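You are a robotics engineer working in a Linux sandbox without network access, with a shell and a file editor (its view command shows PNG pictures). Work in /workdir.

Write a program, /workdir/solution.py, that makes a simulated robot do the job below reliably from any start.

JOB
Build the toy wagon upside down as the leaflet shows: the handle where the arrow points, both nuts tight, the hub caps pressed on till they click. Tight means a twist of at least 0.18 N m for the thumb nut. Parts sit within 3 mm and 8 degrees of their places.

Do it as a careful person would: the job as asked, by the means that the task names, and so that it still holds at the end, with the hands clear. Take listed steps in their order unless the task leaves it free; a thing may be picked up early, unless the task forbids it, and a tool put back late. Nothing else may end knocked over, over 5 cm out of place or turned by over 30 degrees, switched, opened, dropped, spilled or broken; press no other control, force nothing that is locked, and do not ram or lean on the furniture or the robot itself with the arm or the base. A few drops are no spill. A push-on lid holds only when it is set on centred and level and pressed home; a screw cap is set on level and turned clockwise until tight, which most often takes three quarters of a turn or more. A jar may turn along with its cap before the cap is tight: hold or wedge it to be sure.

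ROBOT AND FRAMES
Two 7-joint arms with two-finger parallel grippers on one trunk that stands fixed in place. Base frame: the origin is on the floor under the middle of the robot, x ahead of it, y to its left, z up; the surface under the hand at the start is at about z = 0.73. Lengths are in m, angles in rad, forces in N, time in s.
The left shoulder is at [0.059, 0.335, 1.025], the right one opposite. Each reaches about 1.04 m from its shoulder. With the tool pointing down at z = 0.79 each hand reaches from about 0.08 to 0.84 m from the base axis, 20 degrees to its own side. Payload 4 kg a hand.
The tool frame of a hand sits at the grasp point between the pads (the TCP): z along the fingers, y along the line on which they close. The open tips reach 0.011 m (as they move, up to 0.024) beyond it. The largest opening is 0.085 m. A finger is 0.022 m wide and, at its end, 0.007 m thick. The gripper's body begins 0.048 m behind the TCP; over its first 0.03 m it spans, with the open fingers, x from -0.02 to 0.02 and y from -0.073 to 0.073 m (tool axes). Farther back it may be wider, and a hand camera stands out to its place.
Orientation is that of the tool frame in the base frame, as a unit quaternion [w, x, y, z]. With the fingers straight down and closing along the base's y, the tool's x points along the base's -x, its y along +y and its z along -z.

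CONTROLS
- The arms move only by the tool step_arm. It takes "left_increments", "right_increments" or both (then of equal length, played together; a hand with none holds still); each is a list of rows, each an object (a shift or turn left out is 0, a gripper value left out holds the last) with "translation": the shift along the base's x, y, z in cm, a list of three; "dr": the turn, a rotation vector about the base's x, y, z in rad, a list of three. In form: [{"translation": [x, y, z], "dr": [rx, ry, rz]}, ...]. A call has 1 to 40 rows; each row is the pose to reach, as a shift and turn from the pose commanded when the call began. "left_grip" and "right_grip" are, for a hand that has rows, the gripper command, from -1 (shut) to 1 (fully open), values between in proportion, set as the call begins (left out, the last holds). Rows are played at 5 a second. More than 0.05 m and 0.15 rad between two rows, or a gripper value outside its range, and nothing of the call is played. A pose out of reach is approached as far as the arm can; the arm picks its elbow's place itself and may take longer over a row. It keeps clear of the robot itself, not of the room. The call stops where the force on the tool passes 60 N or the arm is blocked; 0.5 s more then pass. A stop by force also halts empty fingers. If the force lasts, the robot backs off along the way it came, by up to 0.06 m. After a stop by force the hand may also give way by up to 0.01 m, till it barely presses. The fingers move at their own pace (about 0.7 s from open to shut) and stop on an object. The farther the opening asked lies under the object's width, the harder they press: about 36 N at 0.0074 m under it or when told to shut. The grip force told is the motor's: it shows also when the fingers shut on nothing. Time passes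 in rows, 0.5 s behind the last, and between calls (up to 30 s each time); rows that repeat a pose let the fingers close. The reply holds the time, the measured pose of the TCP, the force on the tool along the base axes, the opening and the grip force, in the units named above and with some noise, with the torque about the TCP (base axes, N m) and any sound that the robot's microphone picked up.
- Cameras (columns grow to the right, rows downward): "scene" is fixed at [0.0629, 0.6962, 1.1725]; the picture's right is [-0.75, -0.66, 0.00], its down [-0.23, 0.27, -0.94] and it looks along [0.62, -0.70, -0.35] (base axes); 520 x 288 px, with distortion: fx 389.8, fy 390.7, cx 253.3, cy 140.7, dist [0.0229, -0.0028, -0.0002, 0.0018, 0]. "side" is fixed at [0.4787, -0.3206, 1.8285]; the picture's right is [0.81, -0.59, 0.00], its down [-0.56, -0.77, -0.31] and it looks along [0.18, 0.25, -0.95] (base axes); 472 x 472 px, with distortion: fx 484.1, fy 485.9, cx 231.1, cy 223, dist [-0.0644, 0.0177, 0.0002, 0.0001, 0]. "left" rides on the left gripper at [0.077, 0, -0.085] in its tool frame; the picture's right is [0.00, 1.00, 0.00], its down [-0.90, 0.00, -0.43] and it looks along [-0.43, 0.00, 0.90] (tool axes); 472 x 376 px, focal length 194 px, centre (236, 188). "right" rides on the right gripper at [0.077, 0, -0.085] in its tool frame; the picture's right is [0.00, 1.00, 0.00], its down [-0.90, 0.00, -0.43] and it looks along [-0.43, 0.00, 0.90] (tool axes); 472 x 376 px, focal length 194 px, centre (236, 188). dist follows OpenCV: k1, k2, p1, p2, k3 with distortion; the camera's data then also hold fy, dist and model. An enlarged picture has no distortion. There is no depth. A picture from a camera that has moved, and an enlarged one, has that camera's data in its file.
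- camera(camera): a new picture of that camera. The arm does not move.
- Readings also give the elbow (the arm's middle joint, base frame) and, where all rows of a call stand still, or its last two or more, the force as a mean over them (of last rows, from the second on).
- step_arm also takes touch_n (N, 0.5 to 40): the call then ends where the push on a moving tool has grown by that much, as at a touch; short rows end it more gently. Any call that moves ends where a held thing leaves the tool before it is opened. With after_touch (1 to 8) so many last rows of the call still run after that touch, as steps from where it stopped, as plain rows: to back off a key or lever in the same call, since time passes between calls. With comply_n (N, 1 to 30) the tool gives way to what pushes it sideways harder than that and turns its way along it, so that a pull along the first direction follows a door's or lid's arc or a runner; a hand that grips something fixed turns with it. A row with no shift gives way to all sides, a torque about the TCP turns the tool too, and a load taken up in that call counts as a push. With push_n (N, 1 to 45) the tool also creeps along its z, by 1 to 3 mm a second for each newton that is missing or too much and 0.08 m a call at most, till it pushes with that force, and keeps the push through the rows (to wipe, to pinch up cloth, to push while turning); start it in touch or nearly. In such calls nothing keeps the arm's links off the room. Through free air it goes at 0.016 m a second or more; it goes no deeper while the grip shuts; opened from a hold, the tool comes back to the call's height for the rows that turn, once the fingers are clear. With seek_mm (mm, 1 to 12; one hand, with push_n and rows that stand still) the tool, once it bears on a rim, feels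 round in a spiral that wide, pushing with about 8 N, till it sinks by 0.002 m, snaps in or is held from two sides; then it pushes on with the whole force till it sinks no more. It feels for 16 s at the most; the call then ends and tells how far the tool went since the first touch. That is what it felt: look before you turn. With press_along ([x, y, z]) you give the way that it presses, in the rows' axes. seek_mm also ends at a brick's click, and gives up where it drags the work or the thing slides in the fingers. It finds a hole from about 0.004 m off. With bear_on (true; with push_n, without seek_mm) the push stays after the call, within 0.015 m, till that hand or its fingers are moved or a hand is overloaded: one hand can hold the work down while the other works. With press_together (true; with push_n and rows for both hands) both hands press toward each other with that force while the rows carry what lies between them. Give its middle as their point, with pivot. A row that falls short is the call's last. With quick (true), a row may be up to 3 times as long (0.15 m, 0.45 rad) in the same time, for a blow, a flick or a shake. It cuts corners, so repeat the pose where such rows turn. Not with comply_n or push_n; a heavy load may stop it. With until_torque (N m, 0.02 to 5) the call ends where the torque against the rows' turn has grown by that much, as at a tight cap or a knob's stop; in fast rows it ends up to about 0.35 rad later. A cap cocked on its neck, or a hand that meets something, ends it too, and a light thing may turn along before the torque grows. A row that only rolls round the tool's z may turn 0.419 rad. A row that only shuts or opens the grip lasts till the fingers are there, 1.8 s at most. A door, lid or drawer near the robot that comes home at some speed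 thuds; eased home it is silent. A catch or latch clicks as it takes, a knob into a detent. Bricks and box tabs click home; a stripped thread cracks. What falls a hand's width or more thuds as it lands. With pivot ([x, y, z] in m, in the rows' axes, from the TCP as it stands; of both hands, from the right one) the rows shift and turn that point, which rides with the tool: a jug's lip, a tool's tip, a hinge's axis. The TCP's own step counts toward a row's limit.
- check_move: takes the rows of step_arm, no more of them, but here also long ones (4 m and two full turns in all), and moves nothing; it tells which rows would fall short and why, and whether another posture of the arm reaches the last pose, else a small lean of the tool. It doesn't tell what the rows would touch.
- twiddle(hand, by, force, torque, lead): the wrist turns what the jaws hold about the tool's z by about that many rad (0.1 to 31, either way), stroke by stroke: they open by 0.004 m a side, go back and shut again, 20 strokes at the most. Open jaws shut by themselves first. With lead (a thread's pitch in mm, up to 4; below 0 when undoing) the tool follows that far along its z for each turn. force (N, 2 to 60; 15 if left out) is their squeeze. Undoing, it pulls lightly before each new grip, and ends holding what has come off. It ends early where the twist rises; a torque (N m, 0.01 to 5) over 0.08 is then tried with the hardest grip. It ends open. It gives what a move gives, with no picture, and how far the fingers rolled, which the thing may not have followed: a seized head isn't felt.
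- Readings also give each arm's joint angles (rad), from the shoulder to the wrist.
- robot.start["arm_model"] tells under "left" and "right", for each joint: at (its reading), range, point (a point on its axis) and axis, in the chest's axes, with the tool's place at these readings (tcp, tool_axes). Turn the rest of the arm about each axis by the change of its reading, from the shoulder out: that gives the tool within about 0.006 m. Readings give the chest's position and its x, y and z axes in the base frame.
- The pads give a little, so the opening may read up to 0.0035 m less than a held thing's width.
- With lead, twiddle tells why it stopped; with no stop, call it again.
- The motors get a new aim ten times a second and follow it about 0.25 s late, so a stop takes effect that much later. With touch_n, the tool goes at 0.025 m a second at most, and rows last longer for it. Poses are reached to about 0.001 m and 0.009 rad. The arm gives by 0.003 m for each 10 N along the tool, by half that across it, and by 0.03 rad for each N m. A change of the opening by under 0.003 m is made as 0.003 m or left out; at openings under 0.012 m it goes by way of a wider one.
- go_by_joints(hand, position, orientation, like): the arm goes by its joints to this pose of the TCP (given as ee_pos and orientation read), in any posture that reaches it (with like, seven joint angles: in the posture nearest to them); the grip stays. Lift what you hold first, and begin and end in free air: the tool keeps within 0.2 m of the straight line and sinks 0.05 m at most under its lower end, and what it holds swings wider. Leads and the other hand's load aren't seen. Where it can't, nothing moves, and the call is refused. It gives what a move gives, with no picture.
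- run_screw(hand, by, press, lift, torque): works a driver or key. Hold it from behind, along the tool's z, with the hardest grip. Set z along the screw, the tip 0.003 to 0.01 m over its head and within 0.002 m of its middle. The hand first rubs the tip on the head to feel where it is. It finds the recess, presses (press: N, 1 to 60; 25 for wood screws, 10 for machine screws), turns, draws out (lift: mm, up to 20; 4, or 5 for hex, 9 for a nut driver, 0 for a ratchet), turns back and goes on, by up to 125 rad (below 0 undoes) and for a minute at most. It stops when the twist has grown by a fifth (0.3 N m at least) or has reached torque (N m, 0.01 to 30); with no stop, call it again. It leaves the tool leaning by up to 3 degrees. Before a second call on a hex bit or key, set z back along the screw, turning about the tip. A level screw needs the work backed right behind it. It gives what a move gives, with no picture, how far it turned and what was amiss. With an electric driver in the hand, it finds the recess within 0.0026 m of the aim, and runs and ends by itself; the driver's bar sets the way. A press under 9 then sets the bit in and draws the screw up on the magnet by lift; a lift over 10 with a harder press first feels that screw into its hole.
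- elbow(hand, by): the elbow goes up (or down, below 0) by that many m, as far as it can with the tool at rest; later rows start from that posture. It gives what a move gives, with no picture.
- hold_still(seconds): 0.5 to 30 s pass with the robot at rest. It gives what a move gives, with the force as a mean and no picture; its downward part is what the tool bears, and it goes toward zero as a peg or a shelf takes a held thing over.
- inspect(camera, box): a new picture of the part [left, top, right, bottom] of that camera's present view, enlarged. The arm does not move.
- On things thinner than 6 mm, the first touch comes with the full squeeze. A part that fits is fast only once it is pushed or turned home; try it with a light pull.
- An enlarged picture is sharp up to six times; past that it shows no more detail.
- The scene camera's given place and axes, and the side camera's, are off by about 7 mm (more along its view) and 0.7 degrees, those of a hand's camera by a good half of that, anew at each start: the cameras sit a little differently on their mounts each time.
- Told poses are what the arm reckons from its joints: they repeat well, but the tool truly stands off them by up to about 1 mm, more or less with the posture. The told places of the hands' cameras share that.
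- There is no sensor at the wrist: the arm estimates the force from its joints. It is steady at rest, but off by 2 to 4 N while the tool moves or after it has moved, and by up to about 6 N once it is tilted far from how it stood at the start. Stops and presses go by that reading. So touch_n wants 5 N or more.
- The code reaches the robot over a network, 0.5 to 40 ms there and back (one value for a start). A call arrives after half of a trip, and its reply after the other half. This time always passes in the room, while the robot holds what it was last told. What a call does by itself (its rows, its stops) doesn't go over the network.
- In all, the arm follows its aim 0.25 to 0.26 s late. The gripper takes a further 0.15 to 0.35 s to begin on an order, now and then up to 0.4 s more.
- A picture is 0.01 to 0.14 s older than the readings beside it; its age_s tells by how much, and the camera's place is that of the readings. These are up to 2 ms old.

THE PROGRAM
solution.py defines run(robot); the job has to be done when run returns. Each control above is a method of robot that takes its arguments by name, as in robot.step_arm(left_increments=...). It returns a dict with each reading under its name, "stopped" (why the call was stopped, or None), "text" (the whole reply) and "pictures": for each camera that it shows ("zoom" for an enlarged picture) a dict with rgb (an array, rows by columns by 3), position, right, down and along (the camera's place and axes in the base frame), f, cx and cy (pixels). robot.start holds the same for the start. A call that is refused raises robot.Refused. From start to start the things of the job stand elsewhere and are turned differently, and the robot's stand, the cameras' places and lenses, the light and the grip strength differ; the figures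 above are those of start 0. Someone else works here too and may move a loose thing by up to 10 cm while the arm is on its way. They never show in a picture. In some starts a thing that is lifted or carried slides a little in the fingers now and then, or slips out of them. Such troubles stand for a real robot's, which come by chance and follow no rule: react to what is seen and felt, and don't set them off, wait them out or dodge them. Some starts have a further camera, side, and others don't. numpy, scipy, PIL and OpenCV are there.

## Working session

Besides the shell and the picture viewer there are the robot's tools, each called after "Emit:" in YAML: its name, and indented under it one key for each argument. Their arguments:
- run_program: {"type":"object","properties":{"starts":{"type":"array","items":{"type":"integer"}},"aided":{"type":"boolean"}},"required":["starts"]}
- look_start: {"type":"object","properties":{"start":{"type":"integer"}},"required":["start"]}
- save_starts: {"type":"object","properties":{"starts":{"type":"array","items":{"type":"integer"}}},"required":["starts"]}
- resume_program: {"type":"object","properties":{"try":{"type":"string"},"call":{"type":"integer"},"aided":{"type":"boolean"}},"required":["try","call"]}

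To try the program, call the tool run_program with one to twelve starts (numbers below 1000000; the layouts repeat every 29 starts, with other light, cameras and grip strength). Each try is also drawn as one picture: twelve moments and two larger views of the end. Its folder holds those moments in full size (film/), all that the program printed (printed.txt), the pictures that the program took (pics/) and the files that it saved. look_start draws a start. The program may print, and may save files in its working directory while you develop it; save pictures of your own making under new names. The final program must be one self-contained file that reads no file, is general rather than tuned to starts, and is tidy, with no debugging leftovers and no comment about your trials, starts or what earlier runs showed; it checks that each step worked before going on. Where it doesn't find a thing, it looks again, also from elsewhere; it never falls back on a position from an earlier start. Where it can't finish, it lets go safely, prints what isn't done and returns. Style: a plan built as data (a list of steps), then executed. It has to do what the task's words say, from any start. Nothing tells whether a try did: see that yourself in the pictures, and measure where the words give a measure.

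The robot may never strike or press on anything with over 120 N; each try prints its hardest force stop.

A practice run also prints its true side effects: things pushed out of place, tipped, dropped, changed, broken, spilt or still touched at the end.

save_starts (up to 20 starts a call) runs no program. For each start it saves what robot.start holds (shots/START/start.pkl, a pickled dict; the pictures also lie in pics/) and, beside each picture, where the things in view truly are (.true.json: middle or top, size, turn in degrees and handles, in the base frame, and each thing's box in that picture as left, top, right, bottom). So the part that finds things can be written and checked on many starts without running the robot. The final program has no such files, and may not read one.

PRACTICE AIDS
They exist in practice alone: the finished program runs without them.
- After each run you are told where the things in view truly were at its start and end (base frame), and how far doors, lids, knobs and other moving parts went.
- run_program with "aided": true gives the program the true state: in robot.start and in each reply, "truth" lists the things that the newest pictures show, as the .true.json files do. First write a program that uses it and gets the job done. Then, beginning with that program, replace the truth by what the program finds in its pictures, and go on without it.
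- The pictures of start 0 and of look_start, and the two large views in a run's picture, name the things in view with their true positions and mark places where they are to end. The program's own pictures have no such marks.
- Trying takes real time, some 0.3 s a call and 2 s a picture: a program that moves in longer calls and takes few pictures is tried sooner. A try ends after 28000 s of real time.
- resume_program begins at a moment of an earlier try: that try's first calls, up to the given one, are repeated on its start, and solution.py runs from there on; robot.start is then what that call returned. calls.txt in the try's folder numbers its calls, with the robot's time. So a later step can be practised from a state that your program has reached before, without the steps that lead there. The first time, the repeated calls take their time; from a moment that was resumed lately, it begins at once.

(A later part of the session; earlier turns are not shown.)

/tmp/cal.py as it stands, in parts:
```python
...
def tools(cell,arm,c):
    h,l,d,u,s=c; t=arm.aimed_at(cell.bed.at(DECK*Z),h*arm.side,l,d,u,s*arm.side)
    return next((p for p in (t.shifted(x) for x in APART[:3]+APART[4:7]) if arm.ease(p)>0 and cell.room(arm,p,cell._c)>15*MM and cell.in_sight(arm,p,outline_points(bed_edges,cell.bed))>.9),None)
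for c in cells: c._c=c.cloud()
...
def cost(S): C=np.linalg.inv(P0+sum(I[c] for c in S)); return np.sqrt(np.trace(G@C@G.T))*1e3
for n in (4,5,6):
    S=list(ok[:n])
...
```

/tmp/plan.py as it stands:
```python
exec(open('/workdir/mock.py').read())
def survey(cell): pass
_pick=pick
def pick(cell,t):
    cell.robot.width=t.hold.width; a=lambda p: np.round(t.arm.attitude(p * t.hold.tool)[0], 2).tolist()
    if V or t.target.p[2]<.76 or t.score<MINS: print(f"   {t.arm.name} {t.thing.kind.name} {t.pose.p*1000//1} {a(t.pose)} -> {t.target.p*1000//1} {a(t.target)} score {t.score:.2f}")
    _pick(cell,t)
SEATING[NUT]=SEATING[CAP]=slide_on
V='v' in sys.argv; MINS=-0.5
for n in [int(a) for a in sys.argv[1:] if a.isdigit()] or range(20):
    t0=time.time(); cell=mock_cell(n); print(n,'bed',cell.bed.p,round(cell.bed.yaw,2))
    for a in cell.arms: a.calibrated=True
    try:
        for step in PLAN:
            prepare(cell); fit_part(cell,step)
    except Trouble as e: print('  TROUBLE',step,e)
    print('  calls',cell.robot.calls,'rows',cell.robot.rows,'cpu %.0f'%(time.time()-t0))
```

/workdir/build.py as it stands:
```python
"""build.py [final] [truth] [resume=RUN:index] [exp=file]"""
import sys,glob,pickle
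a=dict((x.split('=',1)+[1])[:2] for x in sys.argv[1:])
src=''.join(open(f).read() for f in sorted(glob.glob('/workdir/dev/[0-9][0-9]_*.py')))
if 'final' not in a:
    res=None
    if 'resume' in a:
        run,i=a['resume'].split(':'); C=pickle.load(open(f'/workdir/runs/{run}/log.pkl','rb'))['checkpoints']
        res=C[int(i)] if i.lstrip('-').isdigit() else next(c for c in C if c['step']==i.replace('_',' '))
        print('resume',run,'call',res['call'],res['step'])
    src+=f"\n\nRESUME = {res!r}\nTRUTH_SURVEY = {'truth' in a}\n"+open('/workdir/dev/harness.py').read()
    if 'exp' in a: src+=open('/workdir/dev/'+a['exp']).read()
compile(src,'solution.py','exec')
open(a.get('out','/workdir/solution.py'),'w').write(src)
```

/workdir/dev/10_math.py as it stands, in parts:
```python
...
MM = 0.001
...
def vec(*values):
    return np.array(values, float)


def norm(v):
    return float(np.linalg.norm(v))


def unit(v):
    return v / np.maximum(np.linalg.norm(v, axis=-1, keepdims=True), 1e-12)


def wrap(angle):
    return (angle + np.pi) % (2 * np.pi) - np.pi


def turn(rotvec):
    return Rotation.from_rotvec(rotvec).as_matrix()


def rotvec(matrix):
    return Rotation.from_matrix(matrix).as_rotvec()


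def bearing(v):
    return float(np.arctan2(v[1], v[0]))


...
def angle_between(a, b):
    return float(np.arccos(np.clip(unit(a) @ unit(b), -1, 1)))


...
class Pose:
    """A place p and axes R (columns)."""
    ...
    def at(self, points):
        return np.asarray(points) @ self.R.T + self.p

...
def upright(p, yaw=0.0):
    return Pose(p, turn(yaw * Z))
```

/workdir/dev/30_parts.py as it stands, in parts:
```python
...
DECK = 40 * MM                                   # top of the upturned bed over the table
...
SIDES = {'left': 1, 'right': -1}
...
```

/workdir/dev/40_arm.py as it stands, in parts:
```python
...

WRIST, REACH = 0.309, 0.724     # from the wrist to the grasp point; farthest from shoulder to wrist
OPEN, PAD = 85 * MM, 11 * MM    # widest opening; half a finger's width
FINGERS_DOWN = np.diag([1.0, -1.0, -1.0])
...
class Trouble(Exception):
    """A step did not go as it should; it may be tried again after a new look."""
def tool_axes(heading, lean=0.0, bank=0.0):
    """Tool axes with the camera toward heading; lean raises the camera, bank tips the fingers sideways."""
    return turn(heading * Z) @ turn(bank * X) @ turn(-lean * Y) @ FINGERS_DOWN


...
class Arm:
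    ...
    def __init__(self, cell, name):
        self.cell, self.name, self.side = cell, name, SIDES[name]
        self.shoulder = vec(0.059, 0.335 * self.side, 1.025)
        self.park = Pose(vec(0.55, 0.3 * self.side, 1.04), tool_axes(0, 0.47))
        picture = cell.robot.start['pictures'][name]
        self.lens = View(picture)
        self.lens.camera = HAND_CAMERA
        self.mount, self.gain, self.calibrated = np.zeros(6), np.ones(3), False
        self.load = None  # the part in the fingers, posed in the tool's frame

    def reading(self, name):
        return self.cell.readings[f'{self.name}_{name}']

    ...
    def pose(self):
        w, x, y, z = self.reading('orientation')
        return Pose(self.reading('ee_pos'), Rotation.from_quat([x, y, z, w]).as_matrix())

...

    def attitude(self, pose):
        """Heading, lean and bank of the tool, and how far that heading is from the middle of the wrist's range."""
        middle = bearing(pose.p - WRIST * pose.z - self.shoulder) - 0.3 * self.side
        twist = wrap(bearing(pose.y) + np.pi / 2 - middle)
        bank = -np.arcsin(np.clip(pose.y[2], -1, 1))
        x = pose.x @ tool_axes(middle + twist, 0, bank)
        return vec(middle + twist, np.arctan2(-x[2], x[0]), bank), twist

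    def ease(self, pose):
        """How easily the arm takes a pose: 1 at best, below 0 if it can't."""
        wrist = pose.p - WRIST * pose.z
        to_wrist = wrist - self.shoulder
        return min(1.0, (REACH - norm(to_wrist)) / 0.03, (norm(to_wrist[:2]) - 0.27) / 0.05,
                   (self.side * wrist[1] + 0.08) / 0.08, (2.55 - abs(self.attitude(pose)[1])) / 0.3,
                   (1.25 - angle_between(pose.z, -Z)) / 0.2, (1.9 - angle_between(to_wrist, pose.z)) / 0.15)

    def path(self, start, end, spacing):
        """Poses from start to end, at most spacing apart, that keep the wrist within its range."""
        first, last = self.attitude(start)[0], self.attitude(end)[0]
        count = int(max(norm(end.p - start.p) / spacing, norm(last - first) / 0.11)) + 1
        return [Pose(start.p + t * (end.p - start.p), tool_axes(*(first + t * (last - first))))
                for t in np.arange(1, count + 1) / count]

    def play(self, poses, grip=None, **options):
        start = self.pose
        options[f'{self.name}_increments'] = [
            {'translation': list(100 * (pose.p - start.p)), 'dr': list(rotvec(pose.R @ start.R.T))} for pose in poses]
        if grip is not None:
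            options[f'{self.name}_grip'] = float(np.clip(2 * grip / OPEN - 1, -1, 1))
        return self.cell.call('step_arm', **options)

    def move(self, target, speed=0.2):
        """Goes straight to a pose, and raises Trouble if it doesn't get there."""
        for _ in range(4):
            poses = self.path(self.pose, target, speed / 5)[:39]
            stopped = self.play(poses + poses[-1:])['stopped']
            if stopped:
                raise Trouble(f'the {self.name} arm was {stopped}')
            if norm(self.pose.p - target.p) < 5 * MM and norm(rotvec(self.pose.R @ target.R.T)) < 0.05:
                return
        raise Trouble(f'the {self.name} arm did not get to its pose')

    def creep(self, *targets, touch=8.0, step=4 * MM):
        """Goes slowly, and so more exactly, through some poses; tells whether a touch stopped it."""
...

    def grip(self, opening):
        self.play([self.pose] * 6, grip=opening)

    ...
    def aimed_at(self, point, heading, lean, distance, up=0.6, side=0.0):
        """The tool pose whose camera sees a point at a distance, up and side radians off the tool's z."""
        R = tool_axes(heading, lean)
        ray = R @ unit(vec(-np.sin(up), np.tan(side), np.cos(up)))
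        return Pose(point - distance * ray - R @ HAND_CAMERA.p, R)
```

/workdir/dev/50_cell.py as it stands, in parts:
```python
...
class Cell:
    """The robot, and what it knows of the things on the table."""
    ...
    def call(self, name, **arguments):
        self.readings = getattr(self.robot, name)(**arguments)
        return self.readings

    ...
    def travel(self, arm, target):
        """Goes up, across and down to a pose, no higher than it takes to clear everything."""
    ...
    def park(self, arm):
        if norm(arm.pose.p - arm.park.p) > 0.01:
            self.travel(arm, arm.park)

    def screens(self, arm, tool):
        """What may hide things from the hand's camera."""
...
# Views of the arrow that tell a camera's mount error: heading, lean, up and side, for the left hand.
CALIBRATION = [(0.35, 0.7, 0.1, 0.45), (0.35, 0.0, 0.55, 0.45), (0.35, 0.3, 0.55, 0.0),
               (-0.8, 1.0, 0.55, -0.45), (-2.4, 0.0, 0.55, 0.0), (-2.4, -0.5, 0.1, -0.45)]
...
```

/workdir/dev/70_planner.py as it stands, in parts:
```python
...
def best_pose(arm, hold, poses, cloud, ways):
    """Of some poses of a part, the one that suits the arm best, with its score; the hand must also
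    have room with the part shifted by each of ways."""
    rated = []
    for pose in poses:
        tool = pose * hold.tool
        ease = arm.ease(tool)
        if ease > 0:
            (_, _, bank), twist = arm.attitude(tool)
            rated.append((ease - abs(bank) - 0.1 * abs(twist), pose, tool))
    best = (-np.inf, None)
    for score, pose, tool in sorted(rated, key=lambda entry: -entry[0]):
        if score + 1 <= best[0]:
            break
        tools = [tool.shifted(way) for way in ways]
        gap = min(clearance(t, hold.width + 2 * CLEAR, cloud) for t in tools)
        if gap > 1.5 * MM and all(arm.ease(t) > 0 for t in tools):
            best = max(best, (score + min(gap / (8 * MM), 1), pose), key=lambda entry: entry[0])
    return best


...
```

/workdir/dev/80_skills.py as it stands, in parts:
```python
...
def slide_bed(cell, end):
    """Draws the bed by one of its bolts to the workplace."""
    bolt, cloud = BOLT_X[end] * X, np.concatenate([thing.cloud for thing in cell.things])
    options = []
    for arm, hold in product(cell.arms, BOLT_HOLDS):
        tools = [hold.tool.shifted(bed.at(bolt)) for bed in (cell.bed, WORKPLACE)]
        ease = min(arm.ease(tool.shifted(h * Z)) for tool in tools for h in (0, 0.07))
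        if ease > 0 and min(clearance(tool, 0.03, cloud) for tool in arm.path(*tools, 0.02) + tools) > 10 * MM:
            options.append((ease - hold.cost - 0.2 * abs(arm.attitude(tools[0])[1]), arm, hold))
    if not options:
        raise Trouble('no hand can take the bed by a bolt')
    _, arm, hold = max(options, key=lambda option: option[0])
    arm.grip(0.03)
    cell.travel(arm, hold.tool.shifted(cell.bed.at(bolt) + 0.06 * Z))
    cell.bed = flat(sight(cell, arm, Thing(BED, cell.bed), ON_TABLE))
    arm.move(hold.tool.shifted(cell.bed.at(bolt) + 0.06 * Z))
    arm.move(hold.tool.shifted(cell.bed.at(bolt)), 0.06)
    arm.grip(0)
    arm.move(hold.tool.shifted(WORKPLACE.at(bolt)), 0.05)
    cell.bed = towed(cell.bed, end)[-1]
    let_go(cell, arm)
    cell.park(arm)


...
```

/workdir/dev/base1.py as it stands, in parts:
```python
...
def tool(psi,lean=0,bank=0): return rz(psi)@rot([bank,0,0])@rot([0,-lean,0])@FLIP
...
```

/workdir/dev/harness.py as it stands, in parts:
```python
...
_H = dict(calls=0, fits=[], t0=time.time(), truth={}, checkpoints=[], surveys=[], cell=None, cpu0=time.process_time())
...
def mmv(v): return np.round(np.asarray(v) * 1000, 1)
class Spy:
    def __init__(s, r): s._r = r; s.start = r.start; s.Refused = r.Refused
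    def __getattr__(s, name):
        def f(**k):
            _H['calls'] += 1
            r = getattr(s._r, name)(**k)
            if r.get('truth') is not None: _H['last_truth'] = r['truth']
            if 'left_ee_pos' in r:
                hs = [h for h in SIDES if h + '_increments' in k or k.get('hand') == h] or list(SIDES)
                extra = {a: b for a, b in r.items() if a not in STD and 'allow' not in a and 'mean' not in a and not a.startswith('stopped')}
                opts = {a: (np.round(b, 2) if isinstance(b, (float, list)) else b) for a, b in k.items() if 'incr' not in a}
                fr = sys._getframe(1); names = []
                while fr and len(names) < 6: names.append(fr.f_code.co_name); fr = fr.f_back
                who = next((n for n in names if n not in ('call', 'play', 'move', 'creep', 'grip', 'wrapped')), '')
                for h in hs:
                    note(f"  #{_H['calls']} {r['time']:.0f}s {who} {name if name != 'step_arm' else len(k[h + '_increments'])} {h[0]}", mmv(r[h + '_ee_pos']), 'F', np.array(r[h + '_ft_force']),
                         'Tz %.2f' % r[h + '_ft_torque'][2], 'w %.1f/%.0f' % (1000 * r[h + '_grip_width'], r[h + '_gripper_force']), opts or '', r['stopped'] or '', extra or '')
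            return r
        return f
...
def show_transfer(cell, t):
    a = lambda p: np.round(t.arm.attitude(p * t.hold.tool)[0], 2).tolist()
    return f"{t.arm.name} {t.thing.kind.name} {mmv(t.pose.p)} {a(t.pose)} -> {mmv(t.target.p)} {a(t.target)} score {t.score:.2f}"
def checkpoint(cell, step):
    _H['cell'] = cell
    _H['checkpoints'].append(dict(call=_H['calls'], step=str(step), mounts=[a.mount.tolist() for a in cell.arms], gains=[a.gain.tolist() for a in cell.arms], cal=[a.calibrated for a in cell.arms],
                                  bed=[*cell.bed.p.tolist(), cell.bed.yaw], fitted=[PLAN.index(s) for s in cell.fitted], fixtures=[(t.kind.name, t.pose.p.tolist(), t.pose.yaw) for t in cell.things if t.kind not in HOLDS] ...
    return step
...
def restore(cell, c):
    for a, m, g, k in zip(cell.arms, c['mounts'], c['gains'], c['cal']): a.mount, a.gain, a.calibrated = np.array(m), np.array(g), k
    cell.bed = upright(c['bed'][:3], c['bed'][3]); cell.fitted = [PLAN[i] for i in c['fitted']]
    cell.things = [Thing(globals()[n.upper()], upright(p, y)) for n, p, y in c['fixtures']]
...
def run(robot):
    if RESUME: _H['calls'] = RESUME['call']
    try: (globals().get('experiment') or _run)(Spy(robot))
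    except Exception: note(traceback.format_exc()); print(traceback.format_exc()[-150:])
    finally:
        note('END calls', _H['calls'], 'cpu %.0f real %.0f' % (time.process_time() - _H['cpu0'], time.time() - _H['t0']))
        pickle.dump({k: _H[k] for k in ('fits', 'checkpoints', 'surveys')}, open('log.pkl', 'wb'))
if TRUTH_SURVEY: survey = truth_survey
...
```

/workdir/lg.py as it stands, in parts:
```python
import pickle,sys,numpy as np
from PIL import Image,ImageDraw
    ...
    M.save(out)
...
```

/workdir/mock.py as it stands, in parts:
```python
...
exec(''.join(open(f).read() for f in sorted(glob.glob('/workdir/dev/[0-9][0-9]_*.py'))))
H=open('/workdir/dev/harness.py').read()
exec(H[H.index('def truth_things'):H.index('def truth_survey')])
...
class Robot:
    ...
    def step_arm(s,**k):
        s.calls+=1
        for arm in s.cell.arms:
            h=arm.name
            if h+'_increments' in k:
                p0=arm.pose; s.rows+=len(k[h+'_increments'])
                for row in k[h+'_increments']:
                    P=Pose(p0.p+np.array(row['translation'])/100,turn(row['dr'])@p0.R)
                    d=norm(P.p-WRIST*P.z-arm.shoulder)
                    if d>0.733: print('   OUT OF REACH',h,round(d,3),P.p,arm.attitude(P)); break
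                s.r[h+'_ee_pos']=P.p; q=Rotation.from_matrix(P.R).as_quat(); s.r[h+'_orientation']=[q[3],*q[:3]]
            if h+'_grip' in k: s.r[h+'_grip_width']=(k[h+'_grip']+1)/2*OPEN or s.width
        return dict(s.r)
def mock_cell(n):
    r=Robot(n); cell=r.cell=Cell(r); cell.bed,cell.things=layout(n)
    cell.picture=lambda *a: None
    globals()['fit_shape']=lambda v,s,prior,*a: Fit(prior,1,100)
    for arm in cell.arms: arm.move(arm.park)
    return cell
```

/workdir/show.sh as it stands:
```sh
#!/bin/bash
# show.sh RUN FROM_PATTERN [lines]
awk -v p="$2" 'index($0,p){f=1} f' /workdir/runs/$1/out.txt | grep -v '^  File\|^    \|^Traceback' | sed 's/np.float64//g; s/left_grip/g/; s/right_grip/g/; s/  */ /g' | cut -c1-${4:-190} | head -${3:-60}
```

View /tmp/a.png

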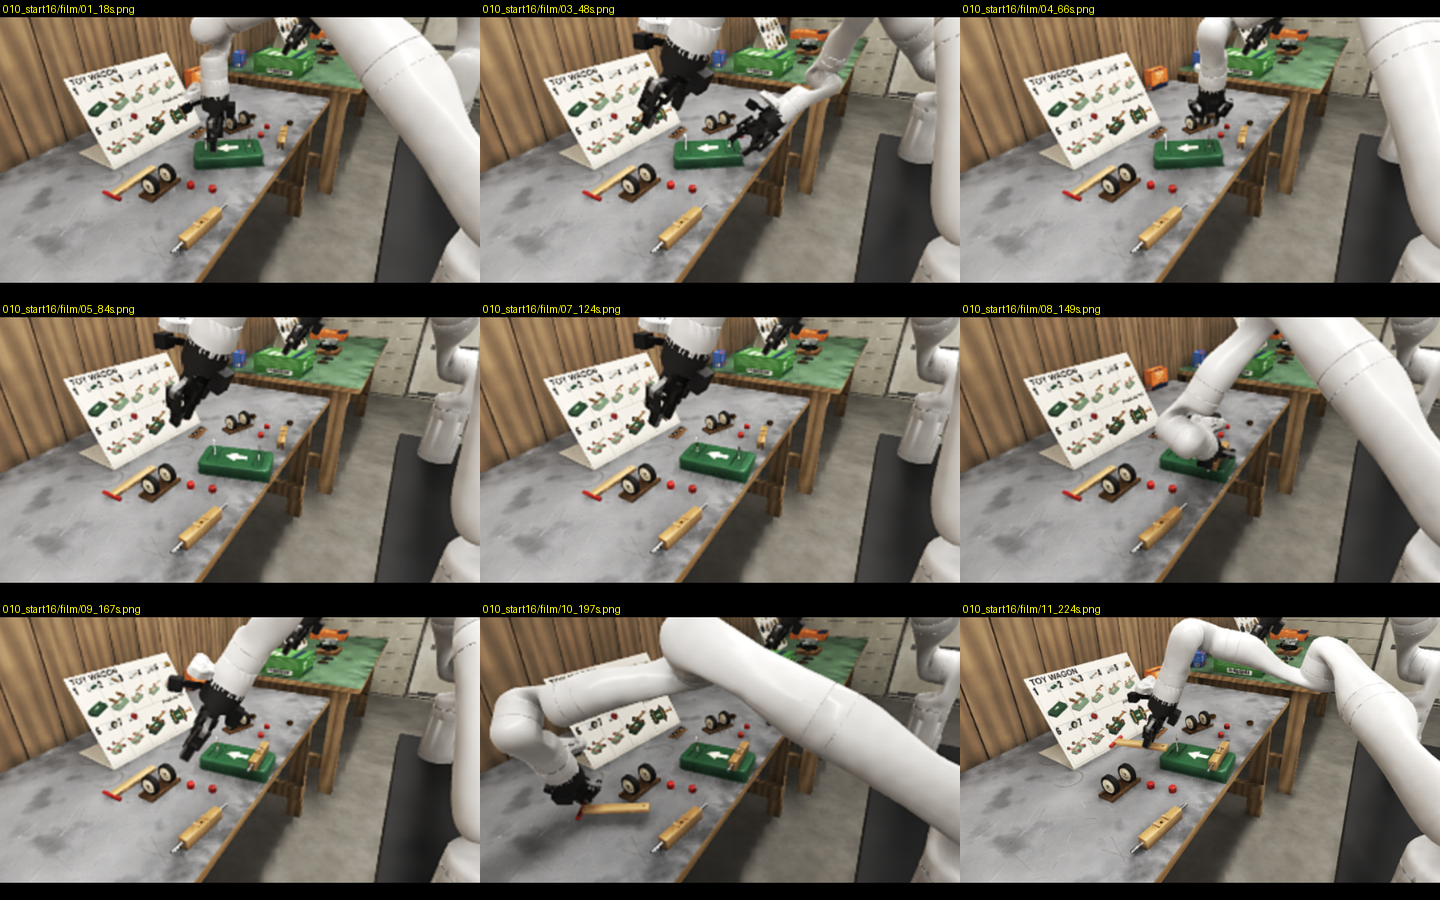

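```bash
cd /workdir && python3 - <<'E'
s=open('dev/40_arm.py').read()
s=s.replace("WRIST, REACH = 0.309, 0.724     # from the wrist to the grasp point; farthest from shoulder to wrist\n",
"UPPER_ARM, FOREARM, WRIST = 0.421, 0.314, 0.309   # the last from the wrist to the grasp point\nREACH = 0.724                   # farthest from shoulder to wrist\n")
a=s.index("    def attitude(self"); b=s.index("    def path(self")
s=s[:a]+'''    def attitude(self, pose):
        """Heading, lean and bank of the tool; the heading is counted within the wrist's range."""
        middle = bearing(pose.p - WRIST * pose.z - self.shoulder)
        heading = middle + wrap(bearing(pose.y) + np.pi / 2 - middle)
        bank = -np.arcsin(np.clip(pose.y[2], -1, 1))
        x = pose.x @ tool_axes(heading, 0, bank)
        return vec(heading, np.arctan2(-x[2], x[0]), bank)

    def wrist_joints(self, pose):
        """Roll, bend and twist of the wrist at a pose, with the elbow up and a little out."""
        to_wrist = pose.p - WRIST * pose.z - self.shoulder
        span, along = norm(to_wrist), unit(to_wrist)
        hinge = turn(-0.25 * self.side * along) @ unit(np.cross(Z, along))
        dip = np.arccos(np.clip((span ** 2 + FOREARM ** 2 - UPPER_ARM ** 2) / (2 * span * FOREARM), -1, 1))
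        forearm = turn(dip * hinge) @ along
        bend = unit(np.cross(forearm, pose.z))
        return (np.arctan2(np.cross(hinge, bend) @ forearm, hinge @ bend), angle_between(forearm, pose.z),
                np.arctan2(bend @ pose.x, -bend @ pose.y))

    def ease(self, pose):
        """How easily the arm takes a pose: 1 at best, below 0 if it can't."""
        wrist = pose.p - WRIST * pose.z
        span = norm(wrist - self.shoulder)
        if not 0.3 < span < REACH:
            return -1.0
        roll, bend, twist = self.wrist_joints(pose)
        return min(1.0, (REACH - span) / 0.03, (self.side * wrist[1] + 0.08) / 0.08,
                   (1.25 - angle_between(pose.z, -Z)) / 0.2, (1.8 - abs(roll)) / 0.4,
                   (bend - 0.2) / 0.2, (1.95 - bend) / 0.2, (2.6 - abs(twist)) / 0.4) - 0.1 * abs(twist) * (bend > 9)

'''+s[b:]
s=s.replace(" - 0.1 * abs(twist) * (bend > 9)","")
s=s.replace("first, last = self.attitude(start)[0], self.attitude(end)[0]","first, last = self.attitude(start), self.attitude(end)")
s=s.replace("        self.load = None  #","        self.home = None  # joint angles when parked\n        self.load = None  #")
s=s.replace('''        for _ in range(4):
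            poses = self.path(self.pose, target, speed / 5)[:39]
            stopped = self.play(poses + poses[-1:])['stopped']
            if stopped:
                raise Trouble(f'the {self.name} arm was {stopped}')
            if norm(self.pose.p - target.p) < 5 * MM and norm(rotvec(self.pose.R @ target.R.T)) < 0.05:
                return
''','''        for _ in range(4):
            poses = self.path(self.pose, target, speed / 5)
            stopped = self.play(poses[:39] + poses[:39][-1:])['stopped']
            if stopped:
                raise Trouble(f'the {self.name} arm was {stopped}')
            if norm(self.pose.p - target.p) < 5 * MM and norm(rotvec(self.pose.R @ target.R.T)) < 0.05:
                return
            if len(poses) < 40:
                self.cell.call('elbow', hand=self.name, by=0.15)
''')
s=s.replace('''    def grip(self''','''    def straighten(self):
        """Puts the parked arm back in the posture it first had there; its elbow wanders as it works."""
        joints = vec(*self.reading('joint angles'))
        if self.home is None:
            self.home = joints
        elif np.abs(joints - self.home).max() > 0.25:
            self.cell.call('go_by_joints', hand=self.name, position=self.reading('ee_pos'),
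                           orientation=self.reading('orientation'), like=list(self.home))

    def grip(self''')
open('dev/40_arm.py','w').write(s)
s=open('dev/50_cell.py').read()
s=s.replace("            self.travel(arm, arm.park)\n","            self.travel(arm, arm.park)\n        arm.straighten()\n")
open('dev/50_cell.py','w').write(s)
s=open('dev/70_planner.py').read()
s=s.replace('''            (_, _, bank), twist = arm.attitude(tool)
            rated.append((ease - abs(bank) - 0.1 * abs(twist), pose, tool))
''','''            across = max(0, -arm.side * tool.p[1] - 0.06)
            rated.append((ease - abs(tool.y[2]) - 0.1 * abs(arm.wrist_joints(tool)[2]) - 4 * across, pose, tool))
''')
open('dev/70_planner.py','w').write(s)
s=open('dev/80_skills.py').read()
s=s.replace("abs(arm.attitude(tools[0])[1])","abs(arm.wrist_joints(tools[0])[2])")
open('dev/80_skills.py','w').write(s)
s=open('dev/90_run.py').read()
s=s.replace("            arm.move(arm.park)\n","            arm.move(arm.park)\n            arm.straighten()\n")
open('dev/90_run.py','w').write(s)
s=open('dev/harness.py').read()
s=s.replace("t.arm.attitude(p * t.hold.tool)[0]","t.arm.attitude(p * t.hold.tool)")
s=s.replace("'Tz %.2f' % r[h + '_ft_torque'][2], ","'Tz %.2f' % r[h + '_ft_torque'][2] if name == 'twiddle' or 'push_n' in k or 'until_torque' in k else '', swivel(r, h), ")
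s=s.replace("class Spy:","""def swivel(r, h):
    w, x, y, z = r[h + '_orientation']; P = Pose(r[h + '_ee_pos'], Rotation.from_quat([x, y, z, w]).as_matrix()); S = vec(.059, .335 * SIDES[h], 1.025)
    u = unit(P.p - WRIST * P.z - S); e = np.array(r[h + '_elbow']) - S; out = unit(np.cross(Z, u)); up = np.cross(u, out); q = r[h + '_joint angles']
    _H.setdefault('joints', []).append((_H['calls'], h, q, P.p, P.R))
    return 'sw %.1f q %.1f %.1f %.1f' % (np.arctan2(e @ out * SIDES[h], e @ up), *q[4:])
class Spy:""").replace("for k in ('fits', 'checkpoints', 'surveys')}","for k in ('fits', 'checkpoints', 'surveys', 'joints')}")
s=s.replace("cal=[a.calibrated for a in cell.arms],","cal=[a.calibrated for a in cell.arms], homes=[a.home.tolist() for a in cell.arms],")
s=s.replace("    cell.bed = upright(c['bed']","    for a, q in zip(cell.arms, c['homes']): a.home = np.array(q)\n    cell.bed = upright(c['bed']")
open('dev/harness.py','w').write(s)
s=open('/tmp/plan.py').read()
s=s.replace("t.arm.attitude(p * t.hold.tool)[0]","t.arm.attitude(p * t.hold.tool)")
open('/tmp/plan.py','w').write(s)
s=open('mock.py').read()
s=s.replace("                    if d>0.733:","                    w=arm.wrist_joints(P)\n                    if arm.home is not None and (abs(w[0])>1.9 or w[1]<.15 or abs(w[2])>2.8): print('   WRIST',h,np.round(w,2),P.p,arm.attitude(P)); \n                    if d>0.733:")
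s=s.replace("    for arm in cell.arms: arm.move(arm.park)\n","    for arm in cell.arms: arm.move(arm.park); arm.straighten()\n")
open('mock.py','w').write(s)
E
cat > /tmp/d.py <<'E'
exec(open('/workdir/mock.py').read())
r=Robot(0); c=Cell(r)
for a in c.arms: print(a.wrist_joints(a.pose), a.reading('joint angles')[4:])
for n in (0,16,7):
  cell=mock_cell(n)
  for arm in cell.arms:
    print([ (round(float(arm.ease(t)),1),np.round(arm.wrist_joints(t),1).tolist()) for h,l,u,s in CALIBRATION for t in [arm.aimed_at(cell.bed.at(DECK*Z),h*arm.side,l,.2,u,s*arm.side)]])
E
python3 /tmp/d.py; python3 /tmp/plan.py 16 v | cut -c1-150
```

```text
(np.float64(0.22285142018237594), 1.2677773174983558, np.float64(-2.6483118609902396)) [0.403, 1.312, 2.506]
(np.float64(-0.1912090125195886), 1.3996186862863338, np.float64(2.8262104920566293)) [0.578, 1.55, 2.459]
[(0.7, [1.5, 0.9, 2.3]), (1.0, [0.3, 1.3, 0.8]), (1.0, [0.5, 1.1, 1.1]), (-2.4, [-2.8, 0.7, 3.0]), (-1.0, [0.2, 1.6, -1.9]), (1.0, [0.8, 1.1, -1.4])]
[(0.3, [-1.3, 0.9, -2.2]), (0.5, [-0.2, 1.4, -0.8]), (0.2, [-0.5, 1.3, -1.1]), (-2.8, [2.9, 0.6, -2.9]), (-1.0, [-0.2, 1.8, 1.9]), (0.2, [-0.8, 1.2, 1.4])]
[(0.3, [1.4, 1.0, 2.4]), (1.0, [0.3, 1.2, 0.9]), (0.2, [0.6, 1.1, 1.3]), (-3.2, [-3.1, 0.8, 2.9]), (0.3, [0.2, 1.4, -1.7]), (0.2, [0.8, 1.2, -1.2])]
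[(0.2, [-1.5, 0.9, -2.5]), (1.0, [-0.3, 1.1, -0.9]), (1.0, [-0.6, 1.0, -1.3]), (-2.7, [2.9, 0.9, -2.9]), (1.0, [-0.3, 1.3, 1.8]), (1.0, [-0.9, 1.1, 1.2])]
[(0.2, [1.5, 0.9, 2.5]), (1.0, [0.3, 1.1, 0.9]), (1.0, [0.6, 1.0, 1.3]), (-2.8, [-2.9, 0.9, 2.9]), (1.0, [0.3, 1.3, -1.8]), (1.0, [0.9, 1.1, -1.2])]
[(0.3, [-1.4, 0.9, -2.4]), (1.0, [-0.3, 1.2, -1.0]), (0.2, [-0.6, 1.1, -1.3]), (-3.2, [3.1, 0.8, -2.9]), (0.4, [-0.2, 1.4, 1.7]), (0.2, [-0.8, 1.2, 1.2])]
16 bed [ 0.65 -0.04  0.73] 0.58
   right beam [ 531. -233.  730.] [1.82, 0.45, -0.0] -> [528. -19. 770.] [1.59, 0.45, -0.0] score 1.20
   left beam [541. 284. 730.] [-1.71, 0.45, -0.0] -> [667. -15. 770.] [-1.55, 0.45, -0.0] score 0.11
   left handle [824. 137. 730.] [-0.05, 0.5, -0.0] -> [650. 285. 730.] [-1.05, 0.5, -0.0] score 1.86
   left handle [650. 285. 730.] [0.52, 0.4, -0.0] -> [667. -15. 799.] [0.02, 0.4, -0.0] score 0.11
   right washer [ 837. -123.  738.] [0.79, 0.74, -0.0] -> [528. -19. 799.] [1.86, 0.74, -0.0] score -0.05
   right washer [ 842. -173.  738.] [0.26, 0.5, -0.0] -> [667. -15. 811.] [0.55, 0.5, -0.0] score 0.85
   right nut [ 552. -373.  730.] [0.26, -0.0, -0.0] -> [528. -19. 803.] [1.33, -0.0, -0.0] score 0.33
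   right nut [ 711. -366.  730.] [0.0, -0.0, -0.0] -> [667. -15. 815.] [0.55, -0.0, -0.0] score 0.18
   left wheel [738. 163. 764.] [-1.62, 0.0, 0.26] -> [526.  54. 788.] [-1.55, 0.0, -0.0] score 1.17
   right wheel [ 735. -223.  764.] [1.17, 0.0, -0.0] -> [529. -92. 788.] [1.59, 0.0, -0.0] score 1.38
   left wheel [741. 229. 764.] [-1.62, 0.0, -0.0] -> [666.  58. 788.] [-1.55, 0.0, -0.0] score 1.88
   right wheel [ 709. -283.  764.] [1.17, 0.0, -0.0] -> [669. -89. 788.] [1.59, 0.0, -0.0] score 1.80
   left cap [601. 138. 730.] [-1.83, 0.78, -0.0] -> [526.  64. 788.] [1.59, -0.79, -0.0] score 1.91
   right cap [ 613. -226.  730.] [1.57, 0.78, -0.0] -> [ 530. -101.  788.] [-1.55, -0.79, -0.0] score 1.42
   left cap [665. 152. 730.] [-1.57, 0.78, -0.0] -> [666.  67. 788.] [1.59, -0.79, -0.0] score 2.08
   right cap [ 622. -305.  730.] [1.57, 0.78, -0.0] -> [669. -98. 788.] [-1.55, -0.79, -0.0] score 0.78
  calls 274 rows 1968 cpu 8
```

```bash
cd /workdir && sed -i 's/(1.8 - abs(roll)) \/ 0.4/(2.2 - abs(roll)) \/ 0.4/' dev/40_arm.py && sed -i 's/if arm.ease(p)>0 and/if arm.ease(p)>0.1 and abs(arm.wrist_joints(p)[0])<1.3 and abs(arm.wrist_joints(p)[2])<2.1 and/; s/>15\*MM/>20*MM/; s/for n in (4,5,6)/for n in (5,6)/' /tmp/cal.py && sed -i 's/abs(w\[0\])>1.9/abs(w[0])>2.3/' mock.py && python3 /tmp/cal.py
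```

```text
405 97
5 [(-2.4, 0, 0.2, 0.55, 0), (-2.4, 0, 0.2, 0.1, -0.45), (-0.8, 0.3, 0.2, 0.55, -0.45), (0.35, 0, 0.2, 0.55, 0.45), (0.35, 0.3, 0.2, 0.1, 0.45)] 0.3098651296731459 [0.25 0.22 0.21 0.9  1.07 1.78 0.17 0.2  1.86]
6 [(-2.4, 0, 0.2, 0.55, -0.45), (-2.4, 0, 0.2, 0.1, -0.45), (0.35, 0, 0.2, 0.55, 0.45), (-1.57, 0.7, 0.2, 0.1, -0.45), (0.35, 0.3, 0.2, 0.55, 0.45), (0, 0, 0.2, 0.55, 0.45)] 0.2851551592374257 [0.23 0.2  0.2  0.8  0.96 2.18 0.24 0.18 2.27]
```

```bash
cd /workdir && python3 - <<'E'
s=open('dev/50_cell.py').read()
a=s.index("CALIBRATION = ["); b=s.index("APART = ")
s=s[:a]+'''CALIBRATION = [(0.35, 0.3, 0.1, 0.45), (0.35, 0.0, 0.55, 0.45), (-0.8, 0.3, 0.55, -0.45),
               (-1.57, 0.7, 0.1, -0.45), (-2.4, 0.0, 0.1, -0.45), (-2.4, 0.0, 0.55, 0.0)]
'''+s[b:]
open('dev/50_cell.py','w').write(s)
E
python3 /tmp/plan.py 16 5 10 12 | cut -c1-150;  python3 build.py truth
```

```text
16 bed [ 0.65 -0.04  0.73] 0.58
   left handle [824. 137. 730.] [-0.05, 0.5, -0.0] -> [650. 285. 730.] [-1.05, 0.5, -0.0] score 1.86
  calls 274 rows 1968 cpu 8
5 bed [0.67 0.02 0.73] -0.59
   left handle [893. 160. 730.] [-0.05, 0.45, -0.0] -> [765.  80. 730.] [-0.52, 0.45, -0.0] score 1.73
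   right washer [ 932. -169.  738.] [0.52, 0.74, -0.0] -> [528. -15. 800.] [1.77, 0.74, -0.0] score -1.02
   right nut [ 791. -339.  730.] [0.52, 0.5, -0.0] -> [ 740. -350.  730.] [0.79, 0.5, -0.0] score 1.87
  calls 273 rows 2009 cpu 8
10 bed [ 0.66 -0.04  0.73] -0.3
   left handle [908.  97. 730.] [0.58, 0.5, -0.0] -> [765.  80. 730.] [-0.52, 0.5, -0.0] score 1.95
   right nut [ 792. -342.  730.] [0.52, 0.5, -0.0] -> [ 740. -350.  730.] [0.79, 0.5, -0.0] score 1.87
  calls 285 rows 2058 cpu 9
12 bed [0.67 0.02 0.73] -0.47
   left handle [880. 189. 730.] [0.49, 0.5, -0.0] -> [765. 170. 730.] [-0.52, 0.5, -0.0] score 1.93
   right washer [ 867. -177.  738.] [0.52, 0.62, -0.0] -> [528. -15. 800.] [1.58, 0.62, -0.0] score -0.53
  calls 265 rows 1920 cpu 8
```

Emit:
run_program:
  starts: [16]
  aided: true

```text
start 16: the program ran to its end; ended at 229 s after 141 calls; force stops 0; side effects: tw handle is still touched; picture: runs/011_start16/film.png
truly, at the start (base frame, m): wagon bed middle [0.648, -0.036, 0.778], turned -57.0 degrees; axle beam middle [0.541, 0.284, 0.747], turned -98.0 degrees; wagon wheel middle [0.741, 0.229, 0.764], turned 177.0 degrees; wagon wheel middle [0.738, 0.163, 0.764], turned 177.0 degrees; thick washer middle [0.837, -0.123, 0.74], turned -84.0 degrees; axle beam middle [0.531, -0.233, 0.747], turned -76.0 degrees; wagon wheel middle [0.735, -0.223, 0.764], turned -23.0 degrees; wagon wheel middle [0.709, -0.283, 0.764], turned -23.0 degrees; thick washer middle [0.842, -0.173, 0.74], turned -84.0 degrees; wagon handle middle [0.828, 0.209, 0.736], turned -3.0 degrees; hub cap middle [0.601, 0.138, 0.739], turned -57.0 degrees; hub cap middle [0.665, 0.152, 0.739], turned -78.0 degrees; thumb nut middle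 [0.552, -0.373, 0.737], turned -65.0 degrees; hub cap middle [0.613, -0.226, 0.739], turned -99.0 degrees; hub cap middle [0.622, -0.305, 0.739], turned -96.0 degrees; thumb nut middle [0.711, -0.366, 0.737], turned -107.0 degrees
truly, at the end (base frame, m): wagon bed middle [0.598, -0.01, 0.778], turned -85.0 degrees; axle beam middle [0.667, -0.004, 0.787], turned -86.0 degrees; wagon wheel middle [0.741, 0.229, 0.764], turned 177.0 degrees; wagon wheel middle [0.738, 0.163, 0.764], turned 177.0 degrees; thick washer middle [0.837, -0.123, 0.74], turned -84.0 degrees; axle beam middle [0.528, -0.016, 0.787], turned -86.0 degrees; wagon wheel middle [0.735, -0.223, 0.764], turned -23.0 degrees; wagon wheel middle [0.709, -0.283, 0.764], turned -23.0 degrees; thick washer middle [0.842, -0.173, 0.74], turned -84.0 degrees; wagon handle middle [0.739, 0.001, 0.845], turned -85.0 degrees; hub cap middle [0.601, 0.138, 0.739], turned -57.0 degrees; hub cap middle [0.665, 0.152, 0.739], turned -78.0 degrees; thumb nut middle [0.552, -0.373, 0.737], turned -65.0 degrees; hub cap middle [0.613, -0.226, 0.739], turned -99.0 degrees; hub cap middle [0.622, -0.305, 0.739], turned -96.0 degrees; thumb nut middle [0.711, -0.366, 0.737], turned -107.0 degrees
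ion.py", line 934, in sight
    raise Trouble(f'the {thing.kind.name} is not where it was seen')
<run_path>.Trouble: the bed is not where it was seen
```

```bash
cd /workdir && ./show.sh 011_start16 'fit_part rear beam' 200 150 | grep -v 'pick 6\|survey\|pick 4\|let_go' | cut -c1-130 | sed 's/F \[[^]]*\]//' | tail -62; python3 fv.py 011_start16 13-28 4 0.8
```

```text
fit_part rear beam [#76 cpu 3 real 97]
pick right beam [ 531. -233. 730.] [1.82, 0.45, -0.0] -> [528.3 -16.1 770. ] [1.66, 0.45, -0.0] score 1.17 [#76 cpu 3 real 97]
 #78 127s travel 18 r [ 531.9 -234.2 808.3]  sw 0.7 q 0.3 0.9 1.5 w 36.0/0 
 fit15 pick beam_edges sup 0.96 n 90 at [ 531.1 -232.9 730.2] d [0.1 0.1 0.2] dr [ 0. 0. -0.2]
 #80 130s pick 13 r [ 530.9 -234.6 767.8]  sw 0.7 q 0.4 0.8 1.5 w 36.0/0 {'touch_n': (8.0)} 
 #81 131s pick 3 r [ 532.1 -234.5 763.3]  sw 0.7 q 0.4 0.8 1.5 w 36.0/0 {'touch_n': (8.0)} 
line_up [#83 cpu 3 real 108]
 #84 136s travel 5 r [ 531.7 -234.8 853.7]  sw 0.7 q 0.3 1.0 1.5 w 24.1/37 
 #85 139s travel 7 r [528.5 -17.5 859.9]  sw 0.6 q 0.2 0.7 1.1 w 24.1/38 
 #86 140s travel 3 r [528.6 -57.7 860.4]  sw 0.6 q 0.2 0.7 1.1 w 24.1/38 
 fit16 line_up bed_edges sup 1.00 n 112 at [597.1 -9.9 729.9] d [-0.9 0.1 -0.1] dr [ 0. 0. -0.4]
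 #88 141s travel 3 r [527.6 -16.9 859.5]  sw 0.6 q 0.2 0.7 1.1 w 24.1/38 
 fit17 check_load beam_edges sup 0.84 n 74 at [527.3 -15.7 826.1] d [-0.2 -0.6 -0.2] dr [ 0. -0. -0.2]
 fit18 check_load beam_edges sup 0.83 n 76 at [527.4 -15.6 826. ] d [-0.1 -0.5 -0.4] dr [ 0.5 -0.2 -0.2]
 #90 142s line_up 3 r [527.2 -16.9 853.8]  sw 0.6 q 0.2 0.7 1.1 w 24.1/38 {'touch_n': (8.0)} 
 #91 146s push_on 15 r [528.4 -17. 803.4]  sw 0.6 q 0.3 0.6 1.1 w 24.1/37 {'touch_n': 6} 
 #94 153s travel 16 r [ 549.4 -299.9 1040.7]  sw 0.1 q 0.1 0.7 -0.2 w 38.3/0 
 truth on wagon [('beam', [-70.3, 0.1, 40.0])] bed [598. -10. 730.] 5
fit_part front beam [#96 cpu 4 real 129]
pick left beam [541. 284. 730.] [-1.71, 0.45, -0.0] -> [667.7 -3.9 770. ] [-1.48, 0.45, -0.0] score 0.22 [#96 cpu 4 real 130]
 #98 160s travel 17 l [541. 285.3 808.6]  sw 0.5 q 0.0 0.9 1.8 w 36.0/0 
 fit19 pick beam_edges sup 1.00 n 82 at [540.9 284.3 730.3] d [-0.1 0.3 0.3] dr [-0. 0. 0.1]
 #100 163s pick 13 l [541.8 286.8 768. ]  sw 0.5 q 0.0 0.8 1.8 w 36.0/0 {'touch_n': (8.0)} 
 #101 164s pick 3 l [541.1 284.9 763.4]  sw 0.5 q 0.0 0.8 1.8 w 36.0/0 {'touch_n': (8.0)} 
line_up [#103 cpu 4 real 141]
 #104 169s travel 5 l [540.9 285.5 853.7]  sw 0.5 q -0.0 0.9 1.8 w 24.1/38 
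 #105 172s travel 9 l [667.1 -3.6 872.2]  sw 0.4 q -0.0 1.0 1.1 w 24.1/38 
 fit20 line_up bed_edges sup 1.00 n 86 at [597.8 -9.2 730. ] d [-0.2 0.8 -0. ] dr [-0. 0. -0.4]
 fit21 check_load beam_edges sup 0.88 n 66 at [668. -4.3 839.6] d [0.9 0.1 0.5] dr [-0. 0.1 -0. ]
 fit22 check_load beam_edges sup 0.88 n 66 at [667.7 -4.3 839.6] d [0.6 0. 0.6] dr [-0.3 0.8 -0. ]
 #108 173s line_up 3 l [667.3 -2.7 864.1]  sw 0.4 q -0.0 1.0 1.2 w 24.1/38 {'touch_n': (8.0)} 
 #109 177s push_on 17 l [666.8 -2.8 803.5]  sw 0.4 q -0.0 0.8 1.2 w 24.1/38 {'touch_n': 6} 
 #112 184s travel 15 l [ 549.5 300.6 1040.2]  sw -0.0 q 0.0 0.7 -0.1 w 38.3/0 
 truth on wagon [('beam', [69.3, -0.0, 40.0]), ('beam', [-70.3, 0.1, 40.0])] bed [598. -10. 730.] 5
fit_part front handle [#114 cpu 4 real 161]
pick left handle [824.2 137.4 730. ] [-0.05, 0.5, -0.0] -> [650.7 285.8 730. ] [-1.05, 0.5, -0.0] score 1.86 [#114 cpu 5 real 162]
 #116 190s travel 11 l [852.1 286.3 802.4]  sw -0.0 q -0.1 0.6 0.0 w 23.5/0 
 fit23 pick handle_edges sup 1.00 n 111 at [823.5 138.8 730. ] d [-0.8 1.4 -0. ] dr [-0.1 0. 0.4]
 #118 193s pick 13 l [850.2 287.2 761.8]  sw -0.0 q -0.1 0.5 0.0 w 23.5/0 {'touch_n': (8.0)} 
 #119 194s pick 3 l [850.6 288.6 757.5]  sw -0.0 q -0.1 0.5 0.0 w 23.5/0 {'touch_n': (8.0)} 
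set_down [#121 cpu 5 real 173]
 #122 200s travel 5 l [850. 288.2 838.3]  sw -0.0 q -0.1 0.6 0.0 w 11.9/38 
 #123 202s travel 11 l [790.9 342.9 837.6]  sw 0.5 q 0.0 1.1 1.2 w 11.9/38 
 #124 204s travel 4 l [790.2 343. 782.2]  sw 0.5 q 0.0 1.0 1.3 w 11.9/38 
 fit24 check_load handle_edges sup 0.93 n 59 at [650.8 284.3 754.5] d [ 0.5 -0.9 0. ] dr [ 0.1 -0.1 -0.1]
 fit25 check_load handle_edges sup 0.93 n 57 at [651. 284.1 756.1] d [ 0.6 -1.1 1.6] dr [5.1 2.7 0.1]
 #126 206s set_down 9 l [790.6 344.7 757.3]  sw 0.5 q 0.0 1.0 1.3 w 11.9/37 {'touch_n': 6} 
 #129 212s travel 11 l [ 550.2 300.9 1040.3]  sw -0.0 q 0.0 0.7 -0.1 w 25.5/0 
 truth on wagon [('beam', [69.3, -0.0, 40.0]), ('beam', [-70.3, 0.1, 40.0])] bed [598. -10. 730.] 5
pick left handle [650.9 285.2 730. ] [0.52, 0.4, -0.0] -> [667.7 -3.9 800. ] [0.09, 0.4, -0.0] score 0.29 [#131 cpu 6 real 187]
 #133 217s travel 8 l [686.1 304.8 802.3]  sw -0.2 q 0.1 0.5 -0.7 w 36.5/0 
 fit26 pick handle_edges sup 0.99 n 137 at [651.3 285.8 730.3] d [0.4 0.7 0.3] dr [ 0.1 -0.2 0.3]
 #135 220s pick 13 l [686.8 307.1 762.5]  sw -0.2 q 0.0 0.4 -0.7 w 36.5/0 {'touch_n': (8.0)} 
 #136 221s pick 3 l [685.5 306.2 757.5]  sw -0.2 q 0.0 0.4 -0.7 w 36.5/0 {'touch_n': (8.0)} 
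line_up [#138 cpu 6 real 196]
 #139 226s travel 4 l [686.1 305.6 817.7]  sw -0.2 q 0.0 0.5 -0.7 w 24.1/38 
 #140 228s travel 9 l [707.1 -0.8 866.7]  sw -0.2 q 0.1 0.8 -0.7 w 24.1/38 
 fit27 line_up bed_edges sup 0.00 n 0 at [598. -10. 730.] d [0. 0. 0.] dr [0. 0. 0.]
TROUBLE line_up the bed is not where it was seen
<run_path>.Trouble: the bed is not where it was seen

END calls 141 cpu 6 real 200
```

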